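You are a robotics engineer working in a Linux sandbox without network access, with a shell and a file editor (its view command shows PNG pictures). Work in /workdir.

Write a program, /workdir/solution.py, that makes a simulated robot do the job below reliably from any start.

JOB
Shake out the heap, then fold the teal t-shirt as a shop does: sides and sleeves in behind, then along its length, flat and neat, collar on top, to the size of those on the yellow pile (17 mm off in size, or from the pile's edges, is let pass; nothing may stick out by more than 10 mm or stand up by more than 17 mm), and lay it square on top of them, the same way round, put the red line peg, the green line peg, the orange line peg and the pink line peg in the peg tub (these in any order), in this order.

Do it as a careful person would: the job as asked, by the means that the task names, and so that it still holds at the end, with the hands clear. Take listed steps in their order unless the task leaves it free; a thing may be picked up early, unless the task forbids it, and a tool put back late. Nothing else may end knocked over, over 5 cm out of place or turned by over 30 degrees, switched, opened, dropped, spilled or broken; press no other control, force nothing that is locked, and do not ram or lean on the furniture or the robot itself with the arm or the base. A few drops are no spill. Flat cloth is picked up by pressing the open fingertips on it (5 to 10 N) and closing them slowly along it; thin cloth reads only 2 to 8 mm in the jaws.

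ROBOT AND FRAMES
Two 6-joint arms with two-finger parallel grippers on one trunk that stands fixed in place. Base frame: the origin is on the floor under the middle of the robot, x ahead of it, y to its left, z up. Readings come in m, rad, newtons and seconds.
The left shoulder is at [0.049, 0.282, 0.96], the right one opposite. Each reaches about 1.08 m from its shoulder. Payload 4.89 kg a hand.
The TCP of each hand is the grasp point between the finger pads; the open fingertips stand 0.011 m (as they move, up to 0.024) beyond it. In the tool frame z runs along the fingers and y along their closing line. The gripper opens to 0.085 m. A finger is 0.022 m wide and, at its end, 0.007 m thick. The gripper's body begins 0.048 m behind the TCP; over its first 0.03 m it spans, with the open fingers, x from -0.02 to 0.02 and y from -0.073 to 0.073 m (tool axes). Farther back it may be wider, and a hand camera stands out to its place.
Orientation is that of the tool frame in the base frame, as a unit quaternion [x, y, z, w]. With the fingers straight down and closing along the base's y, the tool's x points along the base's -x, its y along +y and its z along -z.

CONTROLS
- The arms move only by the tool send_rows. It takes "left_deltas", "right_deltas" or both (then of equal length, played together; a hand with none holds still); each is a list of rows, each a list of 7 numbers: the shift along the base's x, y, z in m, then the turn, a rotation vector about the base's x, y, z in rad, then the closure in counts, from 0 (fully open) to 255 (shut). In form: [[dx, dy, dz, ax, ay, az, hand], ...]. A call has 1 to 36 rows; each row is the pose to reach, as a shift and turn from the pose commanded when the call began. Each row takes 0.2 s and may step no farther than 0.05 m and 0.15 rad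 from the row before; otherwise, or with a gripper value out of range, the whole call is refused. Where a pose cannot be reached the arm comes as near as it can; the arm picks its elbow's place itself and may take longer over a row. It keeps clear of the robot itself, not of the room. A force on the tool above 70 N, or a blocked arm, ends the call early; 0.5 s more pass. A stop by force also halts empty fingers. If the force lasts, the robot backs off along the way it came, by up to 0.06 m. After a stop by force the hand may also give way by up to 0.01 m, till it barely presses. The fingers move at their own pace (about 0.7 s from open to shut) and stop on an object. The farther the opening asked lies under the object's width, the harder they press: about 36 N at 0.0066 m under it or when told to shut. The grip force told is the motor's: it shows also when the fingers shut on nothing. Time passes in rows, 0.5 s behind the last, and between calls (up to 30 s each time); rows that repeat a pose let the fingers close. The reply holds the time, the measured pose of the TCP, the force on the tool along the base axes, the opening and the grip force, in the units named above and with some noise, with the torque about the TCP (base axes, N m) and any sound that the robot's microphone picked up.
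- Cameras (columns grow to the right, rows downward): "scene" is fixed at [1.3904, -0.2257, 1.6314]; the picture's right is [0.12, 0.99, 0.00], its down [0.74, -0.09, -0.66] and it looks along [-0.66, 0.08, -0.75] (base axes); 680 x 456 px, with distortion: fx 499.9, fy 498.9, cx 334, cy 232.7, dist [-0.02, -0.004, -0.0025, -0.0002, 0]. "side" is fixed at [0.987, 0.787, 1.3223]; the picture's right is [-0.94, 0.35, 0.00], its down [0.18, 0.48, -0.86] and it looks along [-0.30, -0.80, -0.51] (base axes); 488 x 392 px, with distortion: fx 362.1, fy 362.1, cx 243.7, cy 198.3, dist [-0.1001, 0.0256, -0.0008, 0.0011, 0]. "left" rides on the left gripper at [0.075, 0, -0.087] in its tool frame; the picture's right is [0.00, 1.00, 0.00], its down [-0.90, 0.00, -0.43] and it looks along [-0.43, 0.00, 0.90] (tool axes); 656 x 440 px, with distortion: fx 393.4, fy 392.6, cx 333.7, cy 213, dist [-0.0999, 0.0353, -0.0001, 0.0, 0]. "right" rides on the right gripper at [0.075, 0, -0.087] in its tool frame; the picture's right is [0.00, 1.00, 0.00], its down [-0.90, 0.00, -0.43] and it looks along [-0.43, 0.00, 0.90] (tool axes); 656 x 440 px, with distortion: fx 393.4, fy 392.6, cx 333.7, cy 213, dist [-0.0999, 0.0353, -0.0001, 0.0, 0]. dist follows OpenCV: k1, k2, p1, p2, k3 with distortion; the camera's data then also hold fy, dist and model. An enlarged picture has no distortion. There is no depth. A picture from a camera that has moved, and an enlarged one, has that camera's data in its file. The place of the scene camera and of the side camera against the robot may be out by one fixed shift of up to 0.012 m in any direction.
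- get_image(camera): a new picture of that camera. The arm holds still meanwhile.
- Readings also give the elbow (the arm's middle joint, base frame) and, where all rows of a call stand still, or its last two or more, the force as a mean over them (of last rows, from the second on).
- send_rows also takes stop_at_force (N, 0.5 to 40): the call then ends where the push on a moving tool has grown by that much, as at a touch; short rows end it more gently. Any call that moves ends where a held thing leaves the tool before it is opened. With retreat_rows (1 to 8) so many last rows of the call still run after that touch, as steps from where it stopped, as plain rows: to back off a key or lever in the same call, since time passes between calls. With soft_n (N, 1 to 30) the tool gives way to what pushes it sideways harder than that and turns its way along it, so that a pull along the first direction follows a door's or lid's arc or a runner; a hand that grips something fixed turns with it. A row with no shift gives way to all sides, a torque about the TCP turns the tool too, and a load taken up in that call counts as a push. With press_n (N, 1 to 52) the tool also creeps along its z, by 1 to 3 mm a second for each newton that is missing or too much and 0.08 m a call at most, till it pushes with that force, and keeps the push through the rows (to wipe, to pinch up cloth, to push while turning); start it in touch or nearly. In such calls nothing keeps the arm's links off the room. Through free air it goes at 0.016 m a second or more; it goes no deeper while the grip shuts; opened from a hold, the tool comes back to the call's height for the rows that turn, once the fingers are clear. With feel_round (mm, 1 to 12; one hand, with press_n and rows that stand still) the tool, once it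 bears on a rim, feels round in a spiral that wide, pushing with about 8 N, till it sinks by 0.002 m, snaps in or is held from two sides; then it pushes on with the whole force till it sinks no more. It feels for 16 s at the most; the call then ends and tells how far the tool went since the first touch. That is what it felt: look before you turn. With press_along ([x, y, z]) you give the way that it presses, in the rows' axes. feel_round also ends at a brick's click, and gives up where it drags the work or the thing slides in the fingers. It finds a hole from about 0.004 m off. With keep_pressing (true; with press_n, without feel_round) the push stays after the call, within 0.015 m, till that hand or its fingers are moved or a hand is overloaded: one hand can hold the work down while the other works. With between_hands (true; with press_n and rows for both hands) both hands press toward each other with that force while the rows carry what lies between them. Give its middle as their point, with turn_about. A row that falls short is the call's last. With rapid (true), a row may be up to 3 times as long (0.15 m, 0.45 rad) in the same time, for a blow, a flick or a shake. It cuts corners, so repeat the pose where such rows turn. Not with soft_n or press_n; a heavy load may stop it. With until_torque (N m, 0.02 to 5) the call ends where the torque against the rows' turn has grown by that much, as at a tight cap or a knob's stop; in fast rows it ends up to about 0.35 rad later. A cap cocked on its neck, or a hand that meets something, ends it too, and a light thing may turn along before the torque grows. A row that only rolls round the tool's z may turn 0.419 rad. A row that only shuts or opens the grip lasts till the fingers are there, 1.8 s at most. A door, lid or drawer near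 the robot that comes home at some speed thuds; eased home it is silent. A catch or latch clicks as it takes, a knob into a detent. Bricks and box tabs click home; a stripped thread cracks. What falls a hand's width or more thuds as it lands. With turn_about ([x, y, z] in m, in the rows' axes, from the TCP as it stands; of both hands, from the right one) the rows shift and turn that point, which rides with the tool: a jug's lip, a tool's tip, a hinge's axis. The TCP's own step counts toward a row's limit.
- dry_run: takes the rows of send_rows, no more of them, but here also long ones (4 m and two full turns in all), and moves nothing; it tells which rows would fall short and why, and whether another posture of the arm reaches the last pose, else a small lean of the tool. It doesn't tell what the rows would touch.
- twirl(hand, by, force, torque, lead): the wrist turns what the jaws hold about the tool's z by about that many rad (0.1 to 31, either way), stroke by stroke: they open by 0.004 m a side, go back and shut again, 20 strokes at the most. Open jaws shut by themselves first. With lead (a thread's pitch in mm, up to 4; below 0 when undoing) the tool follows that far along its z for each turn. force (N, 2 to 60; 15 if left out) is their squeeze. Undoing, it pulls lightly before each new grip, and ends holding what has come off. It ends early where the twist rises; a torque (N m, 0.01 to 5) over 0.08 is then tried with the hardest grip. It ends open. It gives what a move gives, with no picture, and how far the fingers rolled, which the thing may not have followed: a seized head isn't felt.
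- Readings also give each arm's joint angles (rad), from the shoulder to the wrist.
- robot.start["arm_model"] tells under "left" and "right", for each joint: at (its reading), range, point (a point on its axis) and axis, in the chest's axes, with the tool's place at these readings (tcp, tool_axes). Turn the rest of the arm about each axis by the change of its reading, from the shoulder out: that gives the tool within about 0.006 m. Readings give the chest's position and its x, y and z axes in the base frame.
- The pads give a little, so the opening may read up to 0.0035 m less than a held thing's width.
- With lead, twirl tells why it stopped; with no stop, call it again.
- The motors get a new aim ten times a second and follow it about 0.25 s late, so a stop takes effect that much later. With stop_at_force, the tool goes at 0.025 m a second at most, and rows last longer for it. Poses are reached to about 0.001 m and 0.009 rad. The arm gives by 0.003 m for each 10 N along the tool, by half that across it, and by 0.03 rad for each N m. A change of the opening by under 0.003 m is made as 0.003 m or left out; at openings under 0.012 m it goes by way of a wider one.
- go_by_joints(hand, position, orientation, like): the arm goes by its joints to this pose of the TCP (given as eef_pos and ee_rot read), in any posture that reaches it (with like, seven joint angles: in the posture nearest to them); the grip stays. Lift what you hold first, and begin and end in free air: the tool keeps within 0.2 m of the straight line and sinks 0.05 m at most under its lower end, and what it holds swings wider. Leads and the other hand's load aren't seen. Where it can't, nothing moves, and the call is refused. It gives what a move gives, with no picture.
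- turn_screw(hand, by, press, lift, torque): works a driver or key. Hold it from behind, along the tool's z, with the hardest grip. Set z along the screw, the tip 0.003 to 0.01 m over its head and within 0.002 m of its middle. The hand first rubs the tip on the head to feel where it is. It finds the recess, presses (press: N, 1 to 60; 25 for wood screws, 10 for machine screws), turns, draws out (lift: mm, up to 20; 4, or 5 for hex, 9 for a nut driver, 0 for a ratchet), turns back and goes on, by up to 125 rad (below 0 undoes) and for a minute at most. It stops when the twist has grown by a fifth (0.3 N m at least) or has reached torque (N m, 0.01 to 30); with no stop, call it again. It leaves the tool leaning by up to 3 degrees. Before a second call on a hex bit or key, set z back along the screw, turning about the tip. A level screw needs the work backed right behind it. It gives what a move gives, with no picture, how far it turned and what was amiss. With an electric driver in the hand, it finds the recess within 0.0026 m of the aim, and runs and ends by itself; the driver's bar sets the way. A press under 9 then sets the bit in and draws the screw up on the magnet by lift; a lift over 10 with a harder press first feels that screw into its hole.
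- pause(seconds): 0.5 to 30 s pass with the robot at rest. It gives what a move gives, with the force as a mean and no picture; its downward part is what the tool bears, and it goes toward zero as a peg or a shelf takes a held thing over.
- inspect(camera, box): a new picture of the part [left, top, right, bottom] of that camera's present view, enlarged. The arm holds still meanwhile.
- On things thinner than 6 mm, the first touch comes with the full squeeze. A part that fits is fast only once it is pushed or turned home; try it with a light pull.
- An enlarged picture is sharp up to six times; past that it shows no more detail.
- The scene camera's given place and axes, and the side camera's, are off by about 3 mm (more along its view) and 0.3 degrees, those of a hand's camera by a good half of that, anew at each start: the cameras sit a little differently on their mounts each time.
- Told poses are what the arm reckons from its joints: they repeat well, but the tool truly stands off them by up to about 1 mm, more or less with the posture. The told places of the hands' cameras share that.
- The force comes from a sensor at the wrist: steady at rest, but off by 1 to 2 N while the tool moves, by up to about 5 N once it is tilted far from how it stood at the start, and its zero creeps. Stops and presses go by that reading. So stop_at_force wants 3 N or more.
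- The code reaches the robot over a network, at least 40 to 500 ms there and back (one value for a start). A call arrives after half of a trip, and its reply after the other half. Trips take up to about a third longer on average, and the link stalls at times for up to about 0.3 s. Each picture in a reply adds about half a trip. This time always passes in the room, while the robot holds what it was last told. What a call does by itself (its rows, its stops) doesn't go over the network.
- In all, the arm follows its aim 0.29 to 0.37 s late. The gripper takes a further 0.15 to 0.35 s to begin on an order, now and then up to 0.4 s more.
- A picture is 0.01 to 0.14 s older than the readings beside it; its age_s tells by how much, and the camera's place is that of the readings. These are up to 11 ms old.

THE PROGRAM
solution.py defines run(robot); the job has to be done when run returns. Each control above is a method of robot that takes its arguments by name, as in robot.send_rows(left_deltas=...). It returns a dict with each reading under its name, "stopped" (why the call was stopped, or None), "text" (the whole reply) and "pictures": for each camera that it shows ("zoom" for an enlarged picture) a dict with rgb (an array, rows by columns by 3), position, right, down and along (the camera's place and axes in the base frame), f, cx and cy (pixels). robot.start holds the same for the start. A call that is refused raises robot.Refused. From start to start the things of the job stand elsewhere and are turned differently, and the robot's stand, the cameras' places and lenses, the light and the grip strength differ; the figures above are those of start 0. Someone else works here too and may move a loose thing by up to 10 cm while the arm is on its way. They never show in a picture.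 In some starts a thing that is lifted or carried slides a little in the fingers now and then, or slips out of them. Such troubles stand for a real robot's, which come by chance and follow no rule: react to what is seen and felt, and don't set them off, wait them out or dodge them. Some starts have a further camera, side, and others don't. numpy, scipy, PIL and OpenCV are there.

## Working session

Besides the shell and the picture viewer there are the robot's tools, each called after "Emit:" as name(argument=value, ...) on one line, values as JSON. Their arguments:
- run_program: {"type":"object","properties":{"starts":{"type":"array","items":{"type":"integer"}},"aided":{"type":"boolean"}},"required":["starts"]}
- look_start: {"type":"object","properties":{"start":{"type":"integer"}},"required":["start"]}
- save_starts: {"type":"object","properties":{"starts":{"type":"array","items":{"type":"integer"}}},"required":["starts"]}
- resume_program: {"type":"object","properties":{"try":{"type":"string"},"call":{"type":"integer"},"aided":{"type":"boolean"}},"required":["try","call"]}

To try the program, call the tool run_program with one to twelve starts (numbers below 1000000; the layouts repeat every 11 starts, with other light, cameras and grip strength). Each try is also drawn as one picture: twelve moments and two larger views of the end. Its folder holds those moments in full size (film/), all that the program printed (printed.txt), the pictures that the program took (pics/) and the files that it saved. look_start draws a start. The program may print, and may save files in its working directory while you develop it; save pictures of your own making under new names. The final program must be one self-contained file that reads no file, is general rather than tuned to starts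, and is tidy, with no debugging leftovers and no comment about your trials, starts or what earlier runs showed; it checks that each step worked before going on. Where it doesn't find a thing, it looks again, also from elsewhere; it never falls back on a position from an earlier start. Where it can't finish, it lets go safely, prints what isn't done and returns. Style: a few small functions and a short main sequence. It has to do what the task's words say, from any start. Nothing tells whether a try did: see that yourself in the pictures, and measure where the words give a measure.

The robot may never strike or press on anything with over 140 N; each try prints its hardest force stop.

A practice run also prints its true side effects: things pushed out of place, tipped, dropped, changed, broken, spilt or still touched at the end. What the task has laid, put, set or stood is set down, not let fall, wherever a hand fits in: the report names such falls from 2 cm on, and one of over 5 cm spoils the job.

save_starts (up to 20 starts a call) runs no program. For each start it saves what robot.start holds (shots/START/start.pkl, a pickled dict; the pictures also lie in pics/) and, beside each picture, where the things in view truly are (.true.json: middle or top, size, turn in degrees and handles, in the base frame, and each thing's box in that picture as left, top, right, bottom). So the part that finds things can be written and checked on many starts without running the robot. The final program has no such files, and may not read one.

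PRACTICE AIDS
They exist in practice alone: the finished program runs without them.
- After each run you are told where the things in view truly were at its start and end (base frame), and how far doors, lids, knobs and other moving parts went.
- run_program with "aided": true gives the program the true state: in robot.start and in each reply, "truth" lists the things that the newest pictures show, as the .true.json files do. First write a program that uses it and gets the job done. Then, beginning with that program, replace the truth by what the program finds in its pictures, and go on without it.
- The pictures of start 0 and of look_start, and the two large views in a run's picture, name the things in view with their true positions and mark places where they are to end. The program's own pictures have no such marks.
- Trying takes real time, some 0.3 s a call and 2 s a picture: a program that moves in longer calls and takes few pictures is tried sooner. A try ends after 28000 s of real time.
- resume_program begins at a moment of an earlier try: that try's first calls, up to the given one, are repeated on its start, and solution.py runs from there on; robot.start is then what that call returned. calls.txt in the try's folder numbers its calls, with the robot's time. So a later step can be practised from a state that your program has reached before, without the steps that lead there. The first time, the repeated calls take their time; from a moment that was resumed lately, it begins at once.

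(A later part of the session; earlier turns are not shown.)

Emit:
run_program(starts=[911,912,913,914,915,916,917,918,919,920,921])

```text
start 911: the program ran to its end; ended at 362 s after 205 calls; force stops 0; side effects: none; picture: runs/032_start911/film.png
truly, at the start (base frame, m): teal t-shirt middle [0.951, -0.343, 0.772], its own corners (two of the hem, then the upper outer ends) [[0.97, -0.42, 0.741], [0.949, -0.35, 0.741], [1.04, -0.277, 0.741], [0.885, -0.41, 0.741]], the middle of its top edge [0.959, -0.256, 0.745], 21% lying open; red line peg middle [0.829, 0.361, 0.756], turned 171.0 degrees; tub top [0.93, 0.37, 0.752], turned -85.0 degrees; green line peg middle [0.773, 0.189, 0.748], turned -137.0 degrees; orange line peg middle [0.794, 0.439, 0.756], turned 175.0 degrees; pink line peg middle [0.717, 0.322, 0.756], turned -51.0 degrees; folded yellow t-shirt middle [0.717, -0.303, 0.771], turned -65.0 degrees; folded yellow t-shirt middle [0.725, -0.306, 0.75], turned -68.0 degrees
truly, at the end (base frame, m): teal t-shirt middle [0.707, -0.308, 0.795], its own corners (two of the hem, then the upper outer ends) [[0.774, -0.247, 0.792], [0.813, -0.294, 0.788], [0.731, -0.278, 0.796], [0.769, -0.292, 0.803]], the middle of its top edge [0.816, -0.279, 0.783], 28% lying open; red line peg middle [0.952, 0.376, 0.776], turned 2.0 degrees; tub top [0.93, 0.37, 0.752], turned -85.0 degrees; green line peg middle [0.934, 0.393, 0.76], turned -87.0 degrees; orange line peg middle [0.917, 0.37, 0.776], turned 2.0 degrees; pink line peg middle [0.937, 0.349, 0.76], turned -87.0 degrees
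Done.

start 912: the program ran to its end; ended at 375 s after 200 calls; force stops 0; side effects: none; picture: runs/032_start912/film.png
truly, at the start (base frame, m): teal t-shirt middle [0.968, -0.463, 0.772], its own corners (two of the hem, then the upper outer ends) [[0.984, -0.541, 0.741], [0.966, -0.471, 0.741], [1.059, -0.4, 0.741], [0.9, -0.529, 0.741]], the middle of its top edge [0.979, -0.377, 0.745], 21% lying open; red line peg middle [0.79, 0.29, 0.756], turned -10.0 degrees; tub top [0.905, 0.25, 0.752], turned -90.0 degrees; green line peg middle [0.804, 0.104, 0.748], turned 61.0 degrees; orange line peg middle [0.705, 0.343, 0.753], turned 54.0 degrees; pink line peg middle [0.687, 0.195, 0.756], turned -58.0 degrees; folded yellow t-shirt middle [0.691, -0.411, 0.771], turned -89.0 degrees; folded yellow t-shirt middle [0.697, -0.417, 0.75], turned -91.0 degrees; cream laundry board middle [0.83, 0.25, 0.744], turned -90.0 degrees
truly, at the end (base frame, m): teal t-shirt middle [0.683, -0.409, 0.795], its own corners (two of the hem, then the upper outer ends) [[0.762, -0.396, 0.786], [0.781, -0.429, 0.788], [0.706, -0.422, 0.789], [0.72, -0.431, 0.801]], the middle of its top edge [0.797, -0.415, 0.783], 28% lying open; red line peg middle [0.924, 0.25, 0.776], turned -178.0 degrees; tub top [0.905, 0.25, 0.752], turned -90.0 degrees; green line peg middle [0.908, 0.273, 0.76], turned 88.0 degrees; orange line peg middle [0.888, 0.251, 0.776], turned 4.0 degrees; pink line peg middle [0.907, 0.228, 0.76], turned -91.0 degrees
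Done.

start 913: the program ran to its end; ended at 404 s after 216 calls; force stops 0; side effects: none; picture: runs/032_start913/film.png
truly, at the start (base frame, m): teal t-shirt middle [0.958, -0.439, 0.772], its own corners (two of the hem, then the upper outer ends) [[0.941, -0.516, 0.741], [0.953, -0.444, 0.741], [1.066, -0.417, 0.741], [0.87, -0.471, 0.741]], the middle of its top edge [1.002, -0.364, 0.745], 21% lying open; red line peg middle [0.74, 0.374, 0.748], turned 36.0 degrees; tub top [0.905, 0.25, 0.752], turned -90.0 degrees; green line peg middle [0.788, 0.231, 0.756], turned -141.0 degrees; orange line peg middle [0.669, 0.309, 0.753], turned 90.0 degrees; pink line peg middle [0.728, 0.21, 0.756], turned -15.0 degrees; cream laundry board middle [0.83, 0.25, 0.744], turned -90.0 degrees; peg tub middle [0.905, 0.25, 0.77], turned -90.0 degrees
truly, at the end (base frame, m): teal t-shirt middle [0.701, -0.509, 0.793], its own corners (two of the hem, then the upper outer ends) [[0.775, -0.499, 0.786], [0.792, -0.555, 0.787], [0.733, -0.501, 0.79], [0.764, -0.541, 0.793]], the middle of its top edge [0.808, -0.534, 0.783], 28% lying open; red line peg middle [0.889, 0.254, 0.776], turned 1.0 degrees; tub top [0.905, 0.25, 0.752], turned -90.0 degrees; green line peg middle [0.927, 0.252, 0.776], turned 176.0 degrees; orange line peg middle [0.908, 0.272, 0.76], turned 90.0 degrees; pink line peg middle [0.909, 0.226, 0.76], turned -86.0 degrees
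Done.

start 914: the program ran to its end; ended at 421 s after 202 calls; force stops 0; side effects: none; picture: runs/032_start914/film.png
truly, at the start (base frame, m): teal t-shirt middle [1.018, -0.317, 0.772], its own corners (two of the hem, then the upper outer ends) [[1.038, -0.394, 0.741], [1.016, -0.324, 0.741], [1.105, -0.249, 0.741], [0.954, -0.386, 0.741]], the middle of its top edge [1.024, -0.23, 0.745], 20% lying open; red line peg middle [0.79, 0.49, 0.756], turned -10.0 degrees; tub top [0.905, 0.45, 0.752], turned -90.0 degrees; green line peg middle [0.744, 0.275, 0.748], turned 145.0 degrees; orange line peg middle [0.727, 0.538, 0.754], turned 42.0 degrees; pink line peg middle [0.728, 0.41, 0.756], turned -15.0 degrees; folded yellow t-shirt middle [0.746, -0.199, 0.771], turned -87.0 degrees; folded yellow t-shirt middle [0.752, -0.204, 0.75], turned -89.0 degrees
truly, at the end (base frame, m): teal t-shirt middle [0.732, -0.198, 0.794], its own corners (two of the hem, then the upper outer ends) [[0.807, -0.172, 0.786], [0.83, -0.216, 0.784], [0.765, -0.187, 0.792], [0.786, -0.247, 0.798]], the middle of its top edge [0.844, -0.197, 0.783], 28% lying open; red line peg middle [0.923, 0.45, 0.776], turned -4.0 degrees; tub top [0.905, 0.45, 0.752], turned -90.0 degrees; green line peg middle [0.907, 0.473, 0.76], turned 92.0 degrees; orange line peg middle [0.904, 0.426, 0.76], turned 88.0 degrees; pink line peg middle [0.887, 0.449, 0.776], turned 3.0 degrees
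Done.

start 915: the program ran to its end; ended at 510 s after 247 calls; force stops 0; side effects: none; picture: runs/032_start915/film.png
truly, at the start (base frame, m): teal t-shirt middle [1.022, -0.39, 0.772], its own corners (two of the hem, then the upper outer ends) [[1.033, -0.468, 0.741], [1.019, -0.397, 0.741], [1.117, -0.333, 0.741], [0.95, -0.45, 0.741]], the middle of its top edge [1.039, -0.304, 0.745], 20% lying open; red line peg middle [0.822, 0.401, 0.756], turned 86.0 degrees; tub top [0.937, 0.379, 0.752], turned -92.0 degrees; green line peg middle [0.758, 0.207, 0.748], turned 7.0 degrees; orange line peg middle [0.647, 0.364, 0.748], turned 156.0 degrees; pink line peg middle [0.759, 0.345, 0.756], turned -17.0 degrees; folded yellow t-shirt middle [0.72, -0.287, 0.771], turned -102.0 degrees; folded yellow t-shirt middle [0.724, -0.293, 0.75], turned -105.0 degrees
truly, at the end (base frame, m): teal t-shirt middle [0.717, -0.28, 0.794], its own corners (two of the hem, then the upper outer ends) [[0.801, -0.264, 0.787], [0.807, -0.311, 0.788], [0.743, -0.297, 0.794], [0.776, -0.313, 0.801]], the middle of its top edge [0.826, -0.328, 0.784], 29% lying open; red line peg middle [0.961, 0.373, 0.776], turned 173.0 degrees; tub top [0.937, 0.379, 0.752], turned -92.0 degrees; green line peg middle [0.943, 0.402, 0.76], turned 93.0 degrees; orange line peg middle [0.941, 0.357, 0.76], turned 93.0 degrees; pink line peg middle [0.924, 0.38, 0.776], turned -4.0 degrees
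Done.

start 916: the program ran to its end; ended at 488 s after 277 calls; force stops 0; side effects: none; picture: runs/032_start916/film.png
truly, at the start (base frame, m): teal t-shirt middle [0.959, -0.361, 0.772], its own corners (two of the hem, then the upper outer ends) [[0.984, -0.437, 0.741], [0.957, -0.369, 0.741], [1.042, -0.289, 0.741], [0.899, -0.434, 0.741]], the middle of its top edge [0.96, -0.275, 0.745], 20% lying open; red line peg middle [0.793, 0.418, 0.756], turned -10.0 degrees; tub top [0.908, 0.378, 0.752], turned -90.0 degrees; green line peg middle [0.798, 0.191, 0.748], turned 156.0 degrees; orange line peg middle [0.734, 0.474, 0.753], turned 23.0 degrees; pink line peg middle [0.722, 0.289, 0.754], turned -2.0 degrees; folded yellow t-shirt middle [0.726, -0.279, 0.771], turned -103.0 degrees; folded yellow t-shirt middle [0.731, -0.286, 0.75], turned -106.0 degrees; cream laundry board middle [0.833, 0.378, 0.744], turned -90.0 degrees; peg tub middle [0.908, 0.378, 0.77], turned -90.0 degrees
truly, at the end (base frame, m): teal t-shirt middle [0.721, -0.275, 0.793], its own corners (two of the hem, then the upper outer ends) [[0.799, -0.261, 0.789], [0.799, -0.339, 0.793], [0.769, -0.262, 0.798], [0.779, -0.299, 0.797]], the middle of its top edge [0.825, -0.312, 0.783], 29% lying open; red line peg middle [0.928, 0.379, 0.776], turned -4.0 degrees; tub top [0.908, 0.378, 0.752], turned -90.0 degrees; green line peg middle [0.912, 0.401, 0.76], turned 86.0 degrees; orange line peg middle [0.893, 0.375, 0.776], turned 180.0 degrees; pink line peg middle [0.915, 0.356, 0.76], turned -91.0 degrees
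Done.

start 917: the program ran to its end; ended at 463 s after 239 calls; force stops 0; side effects: none; picture: runs/032_start917/film.png
truly, at the start (base frame, m): teal t-shirt middle [0.982, -0.281, 0.772], its own corners (two of the hem, then the upper outer ends) [[1.006, -0.357, 0.741], [0.98, -0.289, 0.741], [1.065, -0.209, 0.741], [0.921, -0.354, 0.741]], the middle of its top edge [0.983, -0.195, 0.745], 20% lying open; red line peg middle [0.779, 0.445, 0.756], turned -127.0 degrees; tub top [0.853, 0.556, 0.75], turned 173.0 degrees; green line peg middle [0.795, 0.302, 0.748], turned 169.0 degrees; orange line peg middle [0.676, 0.499, 0.753], turned 161.0 degrees; pink line peg middle [0.698, 0.407, 0.756], turned 13.0 degrees; folded yellow t-shirt middle [0.7, -0.21, 0.771], turned -86.0 degrees; cream laundry board middle [0.83, 0.45, 0.744], turned -90.0 degrees; folded yellow t-shirt middle [0.707, -0.215, 0.75], turned -89.0 degrees; peg tub middle [0.853, 0.558, 0.768], turned 173.0 degrees
truly, at the end (base frame, m): teal t-shirt middle [0.69, -0.206, 0.794], its own corners (two of the hem, then the upper outer ends) [[0.781, -0.175, 0.787], [0.745, -0.211, 0.783], [0.723, -0.182, 0.787], [0.751, -0.253, 0.8]], the middle of its top edge [0.802, -0.209, 0.783], 28% lying open; red line peg middle [0.86, 0.576, 0.772], turned -101.0 degrees; tub top [0.853, 0.556, 0.75], turned 173.0 degrees; green line peg middle [0.834, 0.558, 0.757], turned 177.0 degrees; orange line peg middle [0.878, 0.551, 0.758], turned 171.0 degrees; pink line peg middle [0.851, 0.538, 0.775], turned 88.0 degrees
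Done.

start 918: the program ran to its end; ended at 513 s after 285 calls; force stops 0; side effects: none; picture: runs/032_start918/film.png
truly, at the start (base frame, m): teal t-shirt middle [0.988, -0.285, 0.772], its own corners (two of the hem, then the upper outer ends) [[0.991, -0.364, 0.741], [0.984, -0.292, 0.741], [1.087, -0.237, 0.741], [0.91, -0.339, 0.741]], the middle of its top edge [1.011, -0.201, 0.745], 21% lying open; red line peg middle [0.743, 0.583, 0.748], turned 4.0 degrees; green line peg middle [0.79, 0.41, 0.756], turned 10.0 degrees; orange line peg middle [0.693, 0.575, 0.748], turned -176.0 degrees; pink line peg middle [0.707, 0.431, 0.756], turned -145.0 degrees; folded yellow t-shirt middle [0.699, -0.179, 0.771], turned -96.0 degrees; folded yellow t-shirt middle [0.704, -0.186, 0.75], turned -99.0 degrees; cream laundry board middle [0.83, 0.45, 0.744], turned -90.0 degrees
truly, at the end (base frame, m): teal t-shirt middle [0.691, -0.179, 0.795], its own corners (two of the hem, then the upper outer ends) [[0.784, -0.149, 0.787], [0.798, -0.227, 0.794], [0.722, -0.208, 0.799], [0.765, -0.165, 0.8]], the middle of its top edge [0.798, -0.216, 0.788], 28% lying open; red line peg middle [0.888, 0.568, 0.773], turned 3.0 degrees; tub top [0.868, 0.561, 0.75], turned -89.0 degrees; green line peg middle [0.869, 0.586, 0.755], turned 91.0 degrees; orange line peg middle [0.851, 0.566, 0.773], turned -178.0 degrees; pink line peg middle [0.872, 0.543, 0.759], turned -88.0 degrees
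Done.

start 919: the program ran to its end; ended at 414 s after 214 calls; force stops 0; side effects: none; picture: runs/032_start919/film.png
truly, at the start (base frame, m): teal t-shirt middle [0.965, -0.367, 0.772], its own corners (two of the hem, then the upper outer ends) [[0.995, -0.441, 0.741], [0.964, -0.375, 0.741], [1.043, -0.289, 0.741], [0.91, -0.444, 0.741]], the middle of its top edge [0.96, -0.281, 0.745], 20% lying open; red line peg middle [0.857, 0.489, 0.748], turned 74.0 degrees; tub top [0.905, 0.35, 0.752], turned -90.0 degrees; green line peg middle [0.807, 0.325, 0.756], turned 175.0 degrees; orange line peg middle [0.743, 0.479, 0.748], turned 9.0 degrees; pink line peg middle [0.707, 0.3, 0.756], turned 1.0 degrees; folded yellow t-shirt middle [0.706, -0.416, 0.771], turned -82.0 degrees; cream laundry board middle [0.83, 0.35, 0.744], turned -90.0 degrees; folded yellow t-shirt middle [0.713, -0.421, 0.75], turned -85.0 degrees; peg tub middle [0.905, 0.35, 0.77], turned -90.0 degrees
truly, at the end (base frame, m): teal t-shirt middle [0.691, -0.416, 0.793], its own corners (two of the hem, then the upper outer ends) [[0.765, -0.388, 0.783], [0.787, -0.438, 0.783], [0.731, -0.401, 0.792], [0.734, -0.466, 0.802]], the middle of its top edge [0.805, -0.389, 0.783], 28% lying open; red line peg middle [0.922, 0.35, 0.776], turned -176.0 degrees; tub top [0.905, 0.35, 0.752], turned -90.0 degrees; green line peg middle [0.887, 0.347, 0.776], turned 176.0 degrees; orange line peg middle [0.908, 0.328, 0.76], turned -87.0 degrees; pink line peg middle [0.904, 0.373, 0.76], turned 92.0 degrees
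Done.

start 920: the program ran to its end; ended at 457 s after 271 calls; force stops 0; side effects: none; picture: runs/032_start920/film.png
truly, at the start (base frame, m): teal t-shirt middle [1.012, -0.407, 0.772], its own corners (two of the hem, then the upper outer ends) [[1.028, -0.485, 0.741], [1.01, -0.415, 0.741], [1.103, -0.344, 0.741], [0.944, -0.473, 0.741]], the middle of its top edge [1.023, -0.321, 0.745], 21% lying open; red line peg middle [0.814, 0.381, 0.756], turned -156.0 degrees; tub top [0.93, 0.379, 0.752], turned -91.0 degrees; green line peg middle [0.763, 0.222, 0.748], turned -127.0 degrees; orange line peg middle [0.643, 0.384, 0.748], turned -91.0 degrees; pink line peg middle [0.753, 0.342, 0.756], turned -16.0 degrees
truly, at the end (base frame, m): teal t-shirt middle [0.71, -0.377, 0.793], its own corners (two of the hem, then the upper outer ends) [[0.791, -0.356, 0.791], [0.801, -0.391, 0.795], [0.746, -0.352, 0.798], [0.769, -0.389, 0.802]], the middle of its top edge [0.824, -0.369, 0.787], 29% lying open; red line peg middle [0.95, 0.384, 0.776], turned 0.0 degrees; tub top [0.93, 0.379, 0.752], turned -91.0 degrees; green line peg middle [0.935, 0.359, 0.76], turned -91.0 degrees; orange line peg middle [0.936, 0.403, 0.76], turned -90.0 degrees; pink line peg middle [0.914, 0.38, 0.776], turned 7.0 degrees
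Done.

start 921: the program ran to its end; ended at 379 s after 202 calls; force stops 0; side effects: none; picture: runs/032_start921/film.png
truly, at the start (base frame, m): teal t-shirt middle [0.993, -0.476, 0.772], its own corners (two of the hem, then the upper outer ends) [[0.992, -0.556, 0.741], [0.989, -0.483, 0.741], [1.095, -0.434, 0.741], [0.912, -0.526, 0.741]], the middle of its top edge [1.021, -0.394, 0.745], 20% lying open; red line peg middle [0.746, 0.395, 0.753], turned 61.0 degrees; tub top [0.905, 0.3, 0.752], turned -90.0 degrees; green line peg middle [0.765, 0.127, 0.748], turned -71.0 degrees; orange line peg middle [0.652, 0.326, 0.748], turned -8.0 degrees; pink line peg middle [0.717, 0.278, 0.756], turned -116.0 degrees; folded yellow t-shirt middle [0.702, -0.345, 0.771], turned -86.0 degrees; folded yellow t-shirt middle [0.709, -0.35, 0.75], turned -88.0 degrees; cream laundry board middle [0.83, 0.3, 0.744], turned -90.0 degrees
truly, at the end (base frame, m): teal t-shirt middle [0.69, -0.345, 0.794], its own corners (two of the hem, then the upper outer ends) [[0.775, -0.311, 0.786], [0.791, -0.362, 0.789], [0.73, -0.359, 0.794], [0.751, -0.371, 0.802]], the middle of its top edge [0.794, -0.348, 0.786], 28% lying open; red line peg middle [0.925, 0.296, 0.776], turned -177.0 degrees; tub top [0.905, 0.3, 0.752], turned -90.0 degrees; green line peg middle [0.909, 0.322, 0.76], turned -92.0 degrees; orange line peg middle [0.91, 0.277, 0.76], turned -94.0 degrees; pink line peg middle [0.891, 0.299, 0.776], turned 180.0 degrees
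Done.
```

```bash
cd /workdir && cp solution.py dev/final_032.py && python3 dev/fin.py 032
```

```text
911 own R/far/L/near [ 5 -1  3  0] size [ 8 -1] pile seen-true [-1 -1] -1 | 192x227 far-3 near+1 left-1 right+4 w[180 180 187 190] h[20 27 32] rounds 4 folds 1
912 own R/far/L/near [-3  0  2 -7] size [-1 -7] pile seen-true [-1  0] -1 | 188x224 far-1 near-4 left+1 right-2 w[181 181 182 186] h[21 27 30] rounds 2 folds 1
913 own R/far/L/near [ 7  2  2 -3] size [ 9 -1] pile seen-true [0 0] 0 | 196x228 far+2 near-3 left+2 right+4 w[175 184 192 193] h[23 27 29] rounds 4 folds 1
914 own R/far/L/near [-1 -1  0 -1] size [-1 -2] pile seen-true [-6 -1] 1 | 185x227 far-8 near+5 left-0 right-4 w[172 178 184 182] h[20 24 29] rounds 2 folds 1
915 own R/far/L/near [ 1  3  4 -8] size [ 6 -5] pile seen-true [-1  0] -1 | 192x224 far+3 near-8 left+3 right-0 w[186 187 187 185] h[21 26 32] rounds 4 folds 1
916 own R/far/L/near [ 4 -3  8  0] size [13 -3] pile seen-true [-1 -3] -1 | 200x226 far-3 near-1 left+4 right+7 w[187 188 196 194] h[23 27 30] rounds 7 folds 1
917 own R/far/L/near [-4  0  1  0] size [-3  0] pile seen-true [-3  0] -1 | 182x227 far-4 near+2 left-1 right-5 w[172 173 174 180] h[21 26 29] rounds 2 folds 1
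918 own R/far/L/near [ 8 -1  7 -1] size [15 -2] pile seen-true [-2  0] -2 | 197x227 far-3 near+1 left+1 right+7 w[181 185 188 188] h[21 27 32] rounds 7 folds 1
919 own R/far/L/near [ 0 -1  0  4] size [1 3] pile seen-true [-5  2] -1 | 191x230 far-6 near+8 left+4 right-3 w[180 182 188 182] h[26 30 32] rounds 4 folds 1
920 own R/far/L/near [ 4 -2  7  1] size [11 -1] pile seen-true [-4  2] -2 | 198x227 far-6 near+4 left+7 right+2 w[187 188 197 198] h[23 27 29] rounds 8 folds 1
921 own R/far/L/near [ 4 -4  3 -1] size [ 6 -5] pile seen-true [-1 -2] -1 | 196x221 far-8 near-1 left+1 right+6 w[179 187 193 192] h[21 27 30] rounds 3 folds 1
```

View /workdir/v/a.png

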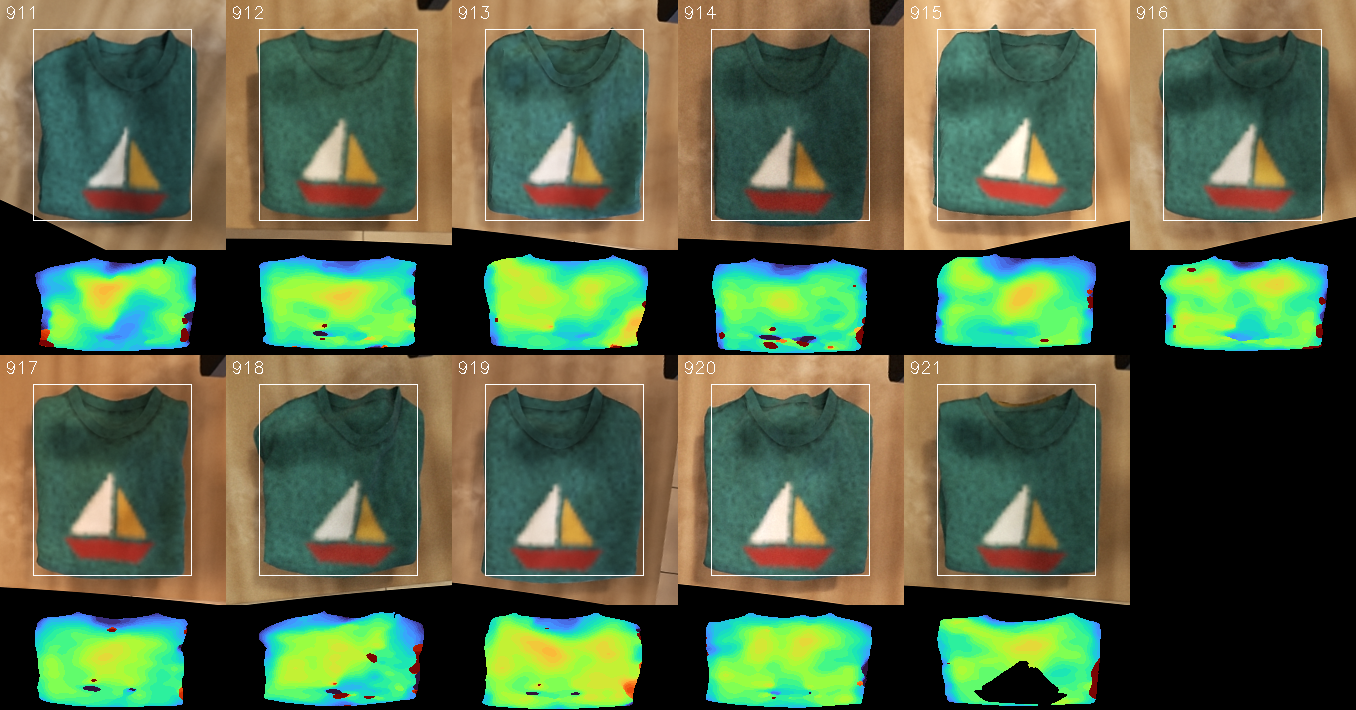

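```bash
cd /workdir && cmp solution.py dev/final_032.py && echo same && python3 -m py_compile solution.py && echo compiles && wc -l solution.py && grep -nE "open\(|pickle|truth|imwrite|np\.load|\.save\(" solution.py; python3 dev/fin.py 032 2>&1 | tail -30
```

```text
same
compiles
1133 solution.py
911 own R/far/L/near [ 5 -1  3  0] size [ 8 -1] pile seen-true [-1 -1] -1 | 192x227 far-3 near+1 left-1 right+4 w[180 180 187 190] h[20 27 32] rounds 4 folds 1
912 own R/far/L/near [-3  0  2 -7] size [-1 -7] pile seen-true [-1  0] -1 | 188x224 far-1 near-4 left+1 right-2 w[181 181 182 186] h[21 27 30] rounds 2 folds 1
913 own R/far/L/near [ 7  2  2 -3] size [ 9 -1] pile seen-true [0 0] 0 | 196x228 far+2 near-3 left+2 right+4 w[175 184 192 193] h[23 27 29] rounds 4 folds 1
914 own R/far/L/near [-1 -1  0 -1] size [-1 -2] pile seen-true [-6 -1] 1 | 185x227 far-8 near+5 left-0 right-4 w[172 178 184 182] h[20 24 29] rounds 2 folds 1
915 own R/far/L/near [ 1  3  4 -8] size [ 6 -5] pile seen-true [-1  0] -1 | 192x224 far+3 near-8 left+3 right-0 w[186 187 187 185] h[21 26 32] rounds 4 folds 1
916 own R/far/L/near [ 4 -3  8  0] size [13 -3] pile seen-true [-1 -3] -1 | 200x226 far-3 near-1 left+4 right+7 w[187 188 196 194] h[23 27 30] rounds 7 folds 1
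917 own R/far/L/near [-4  0  1  0] size [-3  0] pile seen-true [-3  0] -1 | 182x227 far-4 near+2 left-1 right-5 w[172 173 174 180] h[21 26 29] rounds 2 folds 1
918 own R/far/L/near [ 8 -1  7 -1] size [15 -2] pile seen-true [-2  0] -2 | 197x227 far-3 near+1 left+1 right+7 w[181 185 188 188] h[21 27 32] rounds 7 folds 1
919 own R/far/L/near [ 0 -1  0  4] size [1 3] pile seen-true [-5  2] -1 | 191x230 far-6 near+8 left+4 right-3 w[180 182 188 182] h[26 30 32] rounds 4 folds 1
920 own R/far/L/near [ 4 -2  7  1] size [11 -1] pile seen-true [-4  2] -2 | 198x227 far-6 near+4 left+7 right+2 w[187 188 197 198] h[23 27 29] rounds 8 folds 1
921 own R/far/L/near [ 4 -4  3 -1] size [ 6 -5] pile seen-true [-1 -2] -1 | 196x221 far-8 near-1 left+1 right+6 w[179 187 193 192] h[21 27 30] rounds 3 folds 1
```

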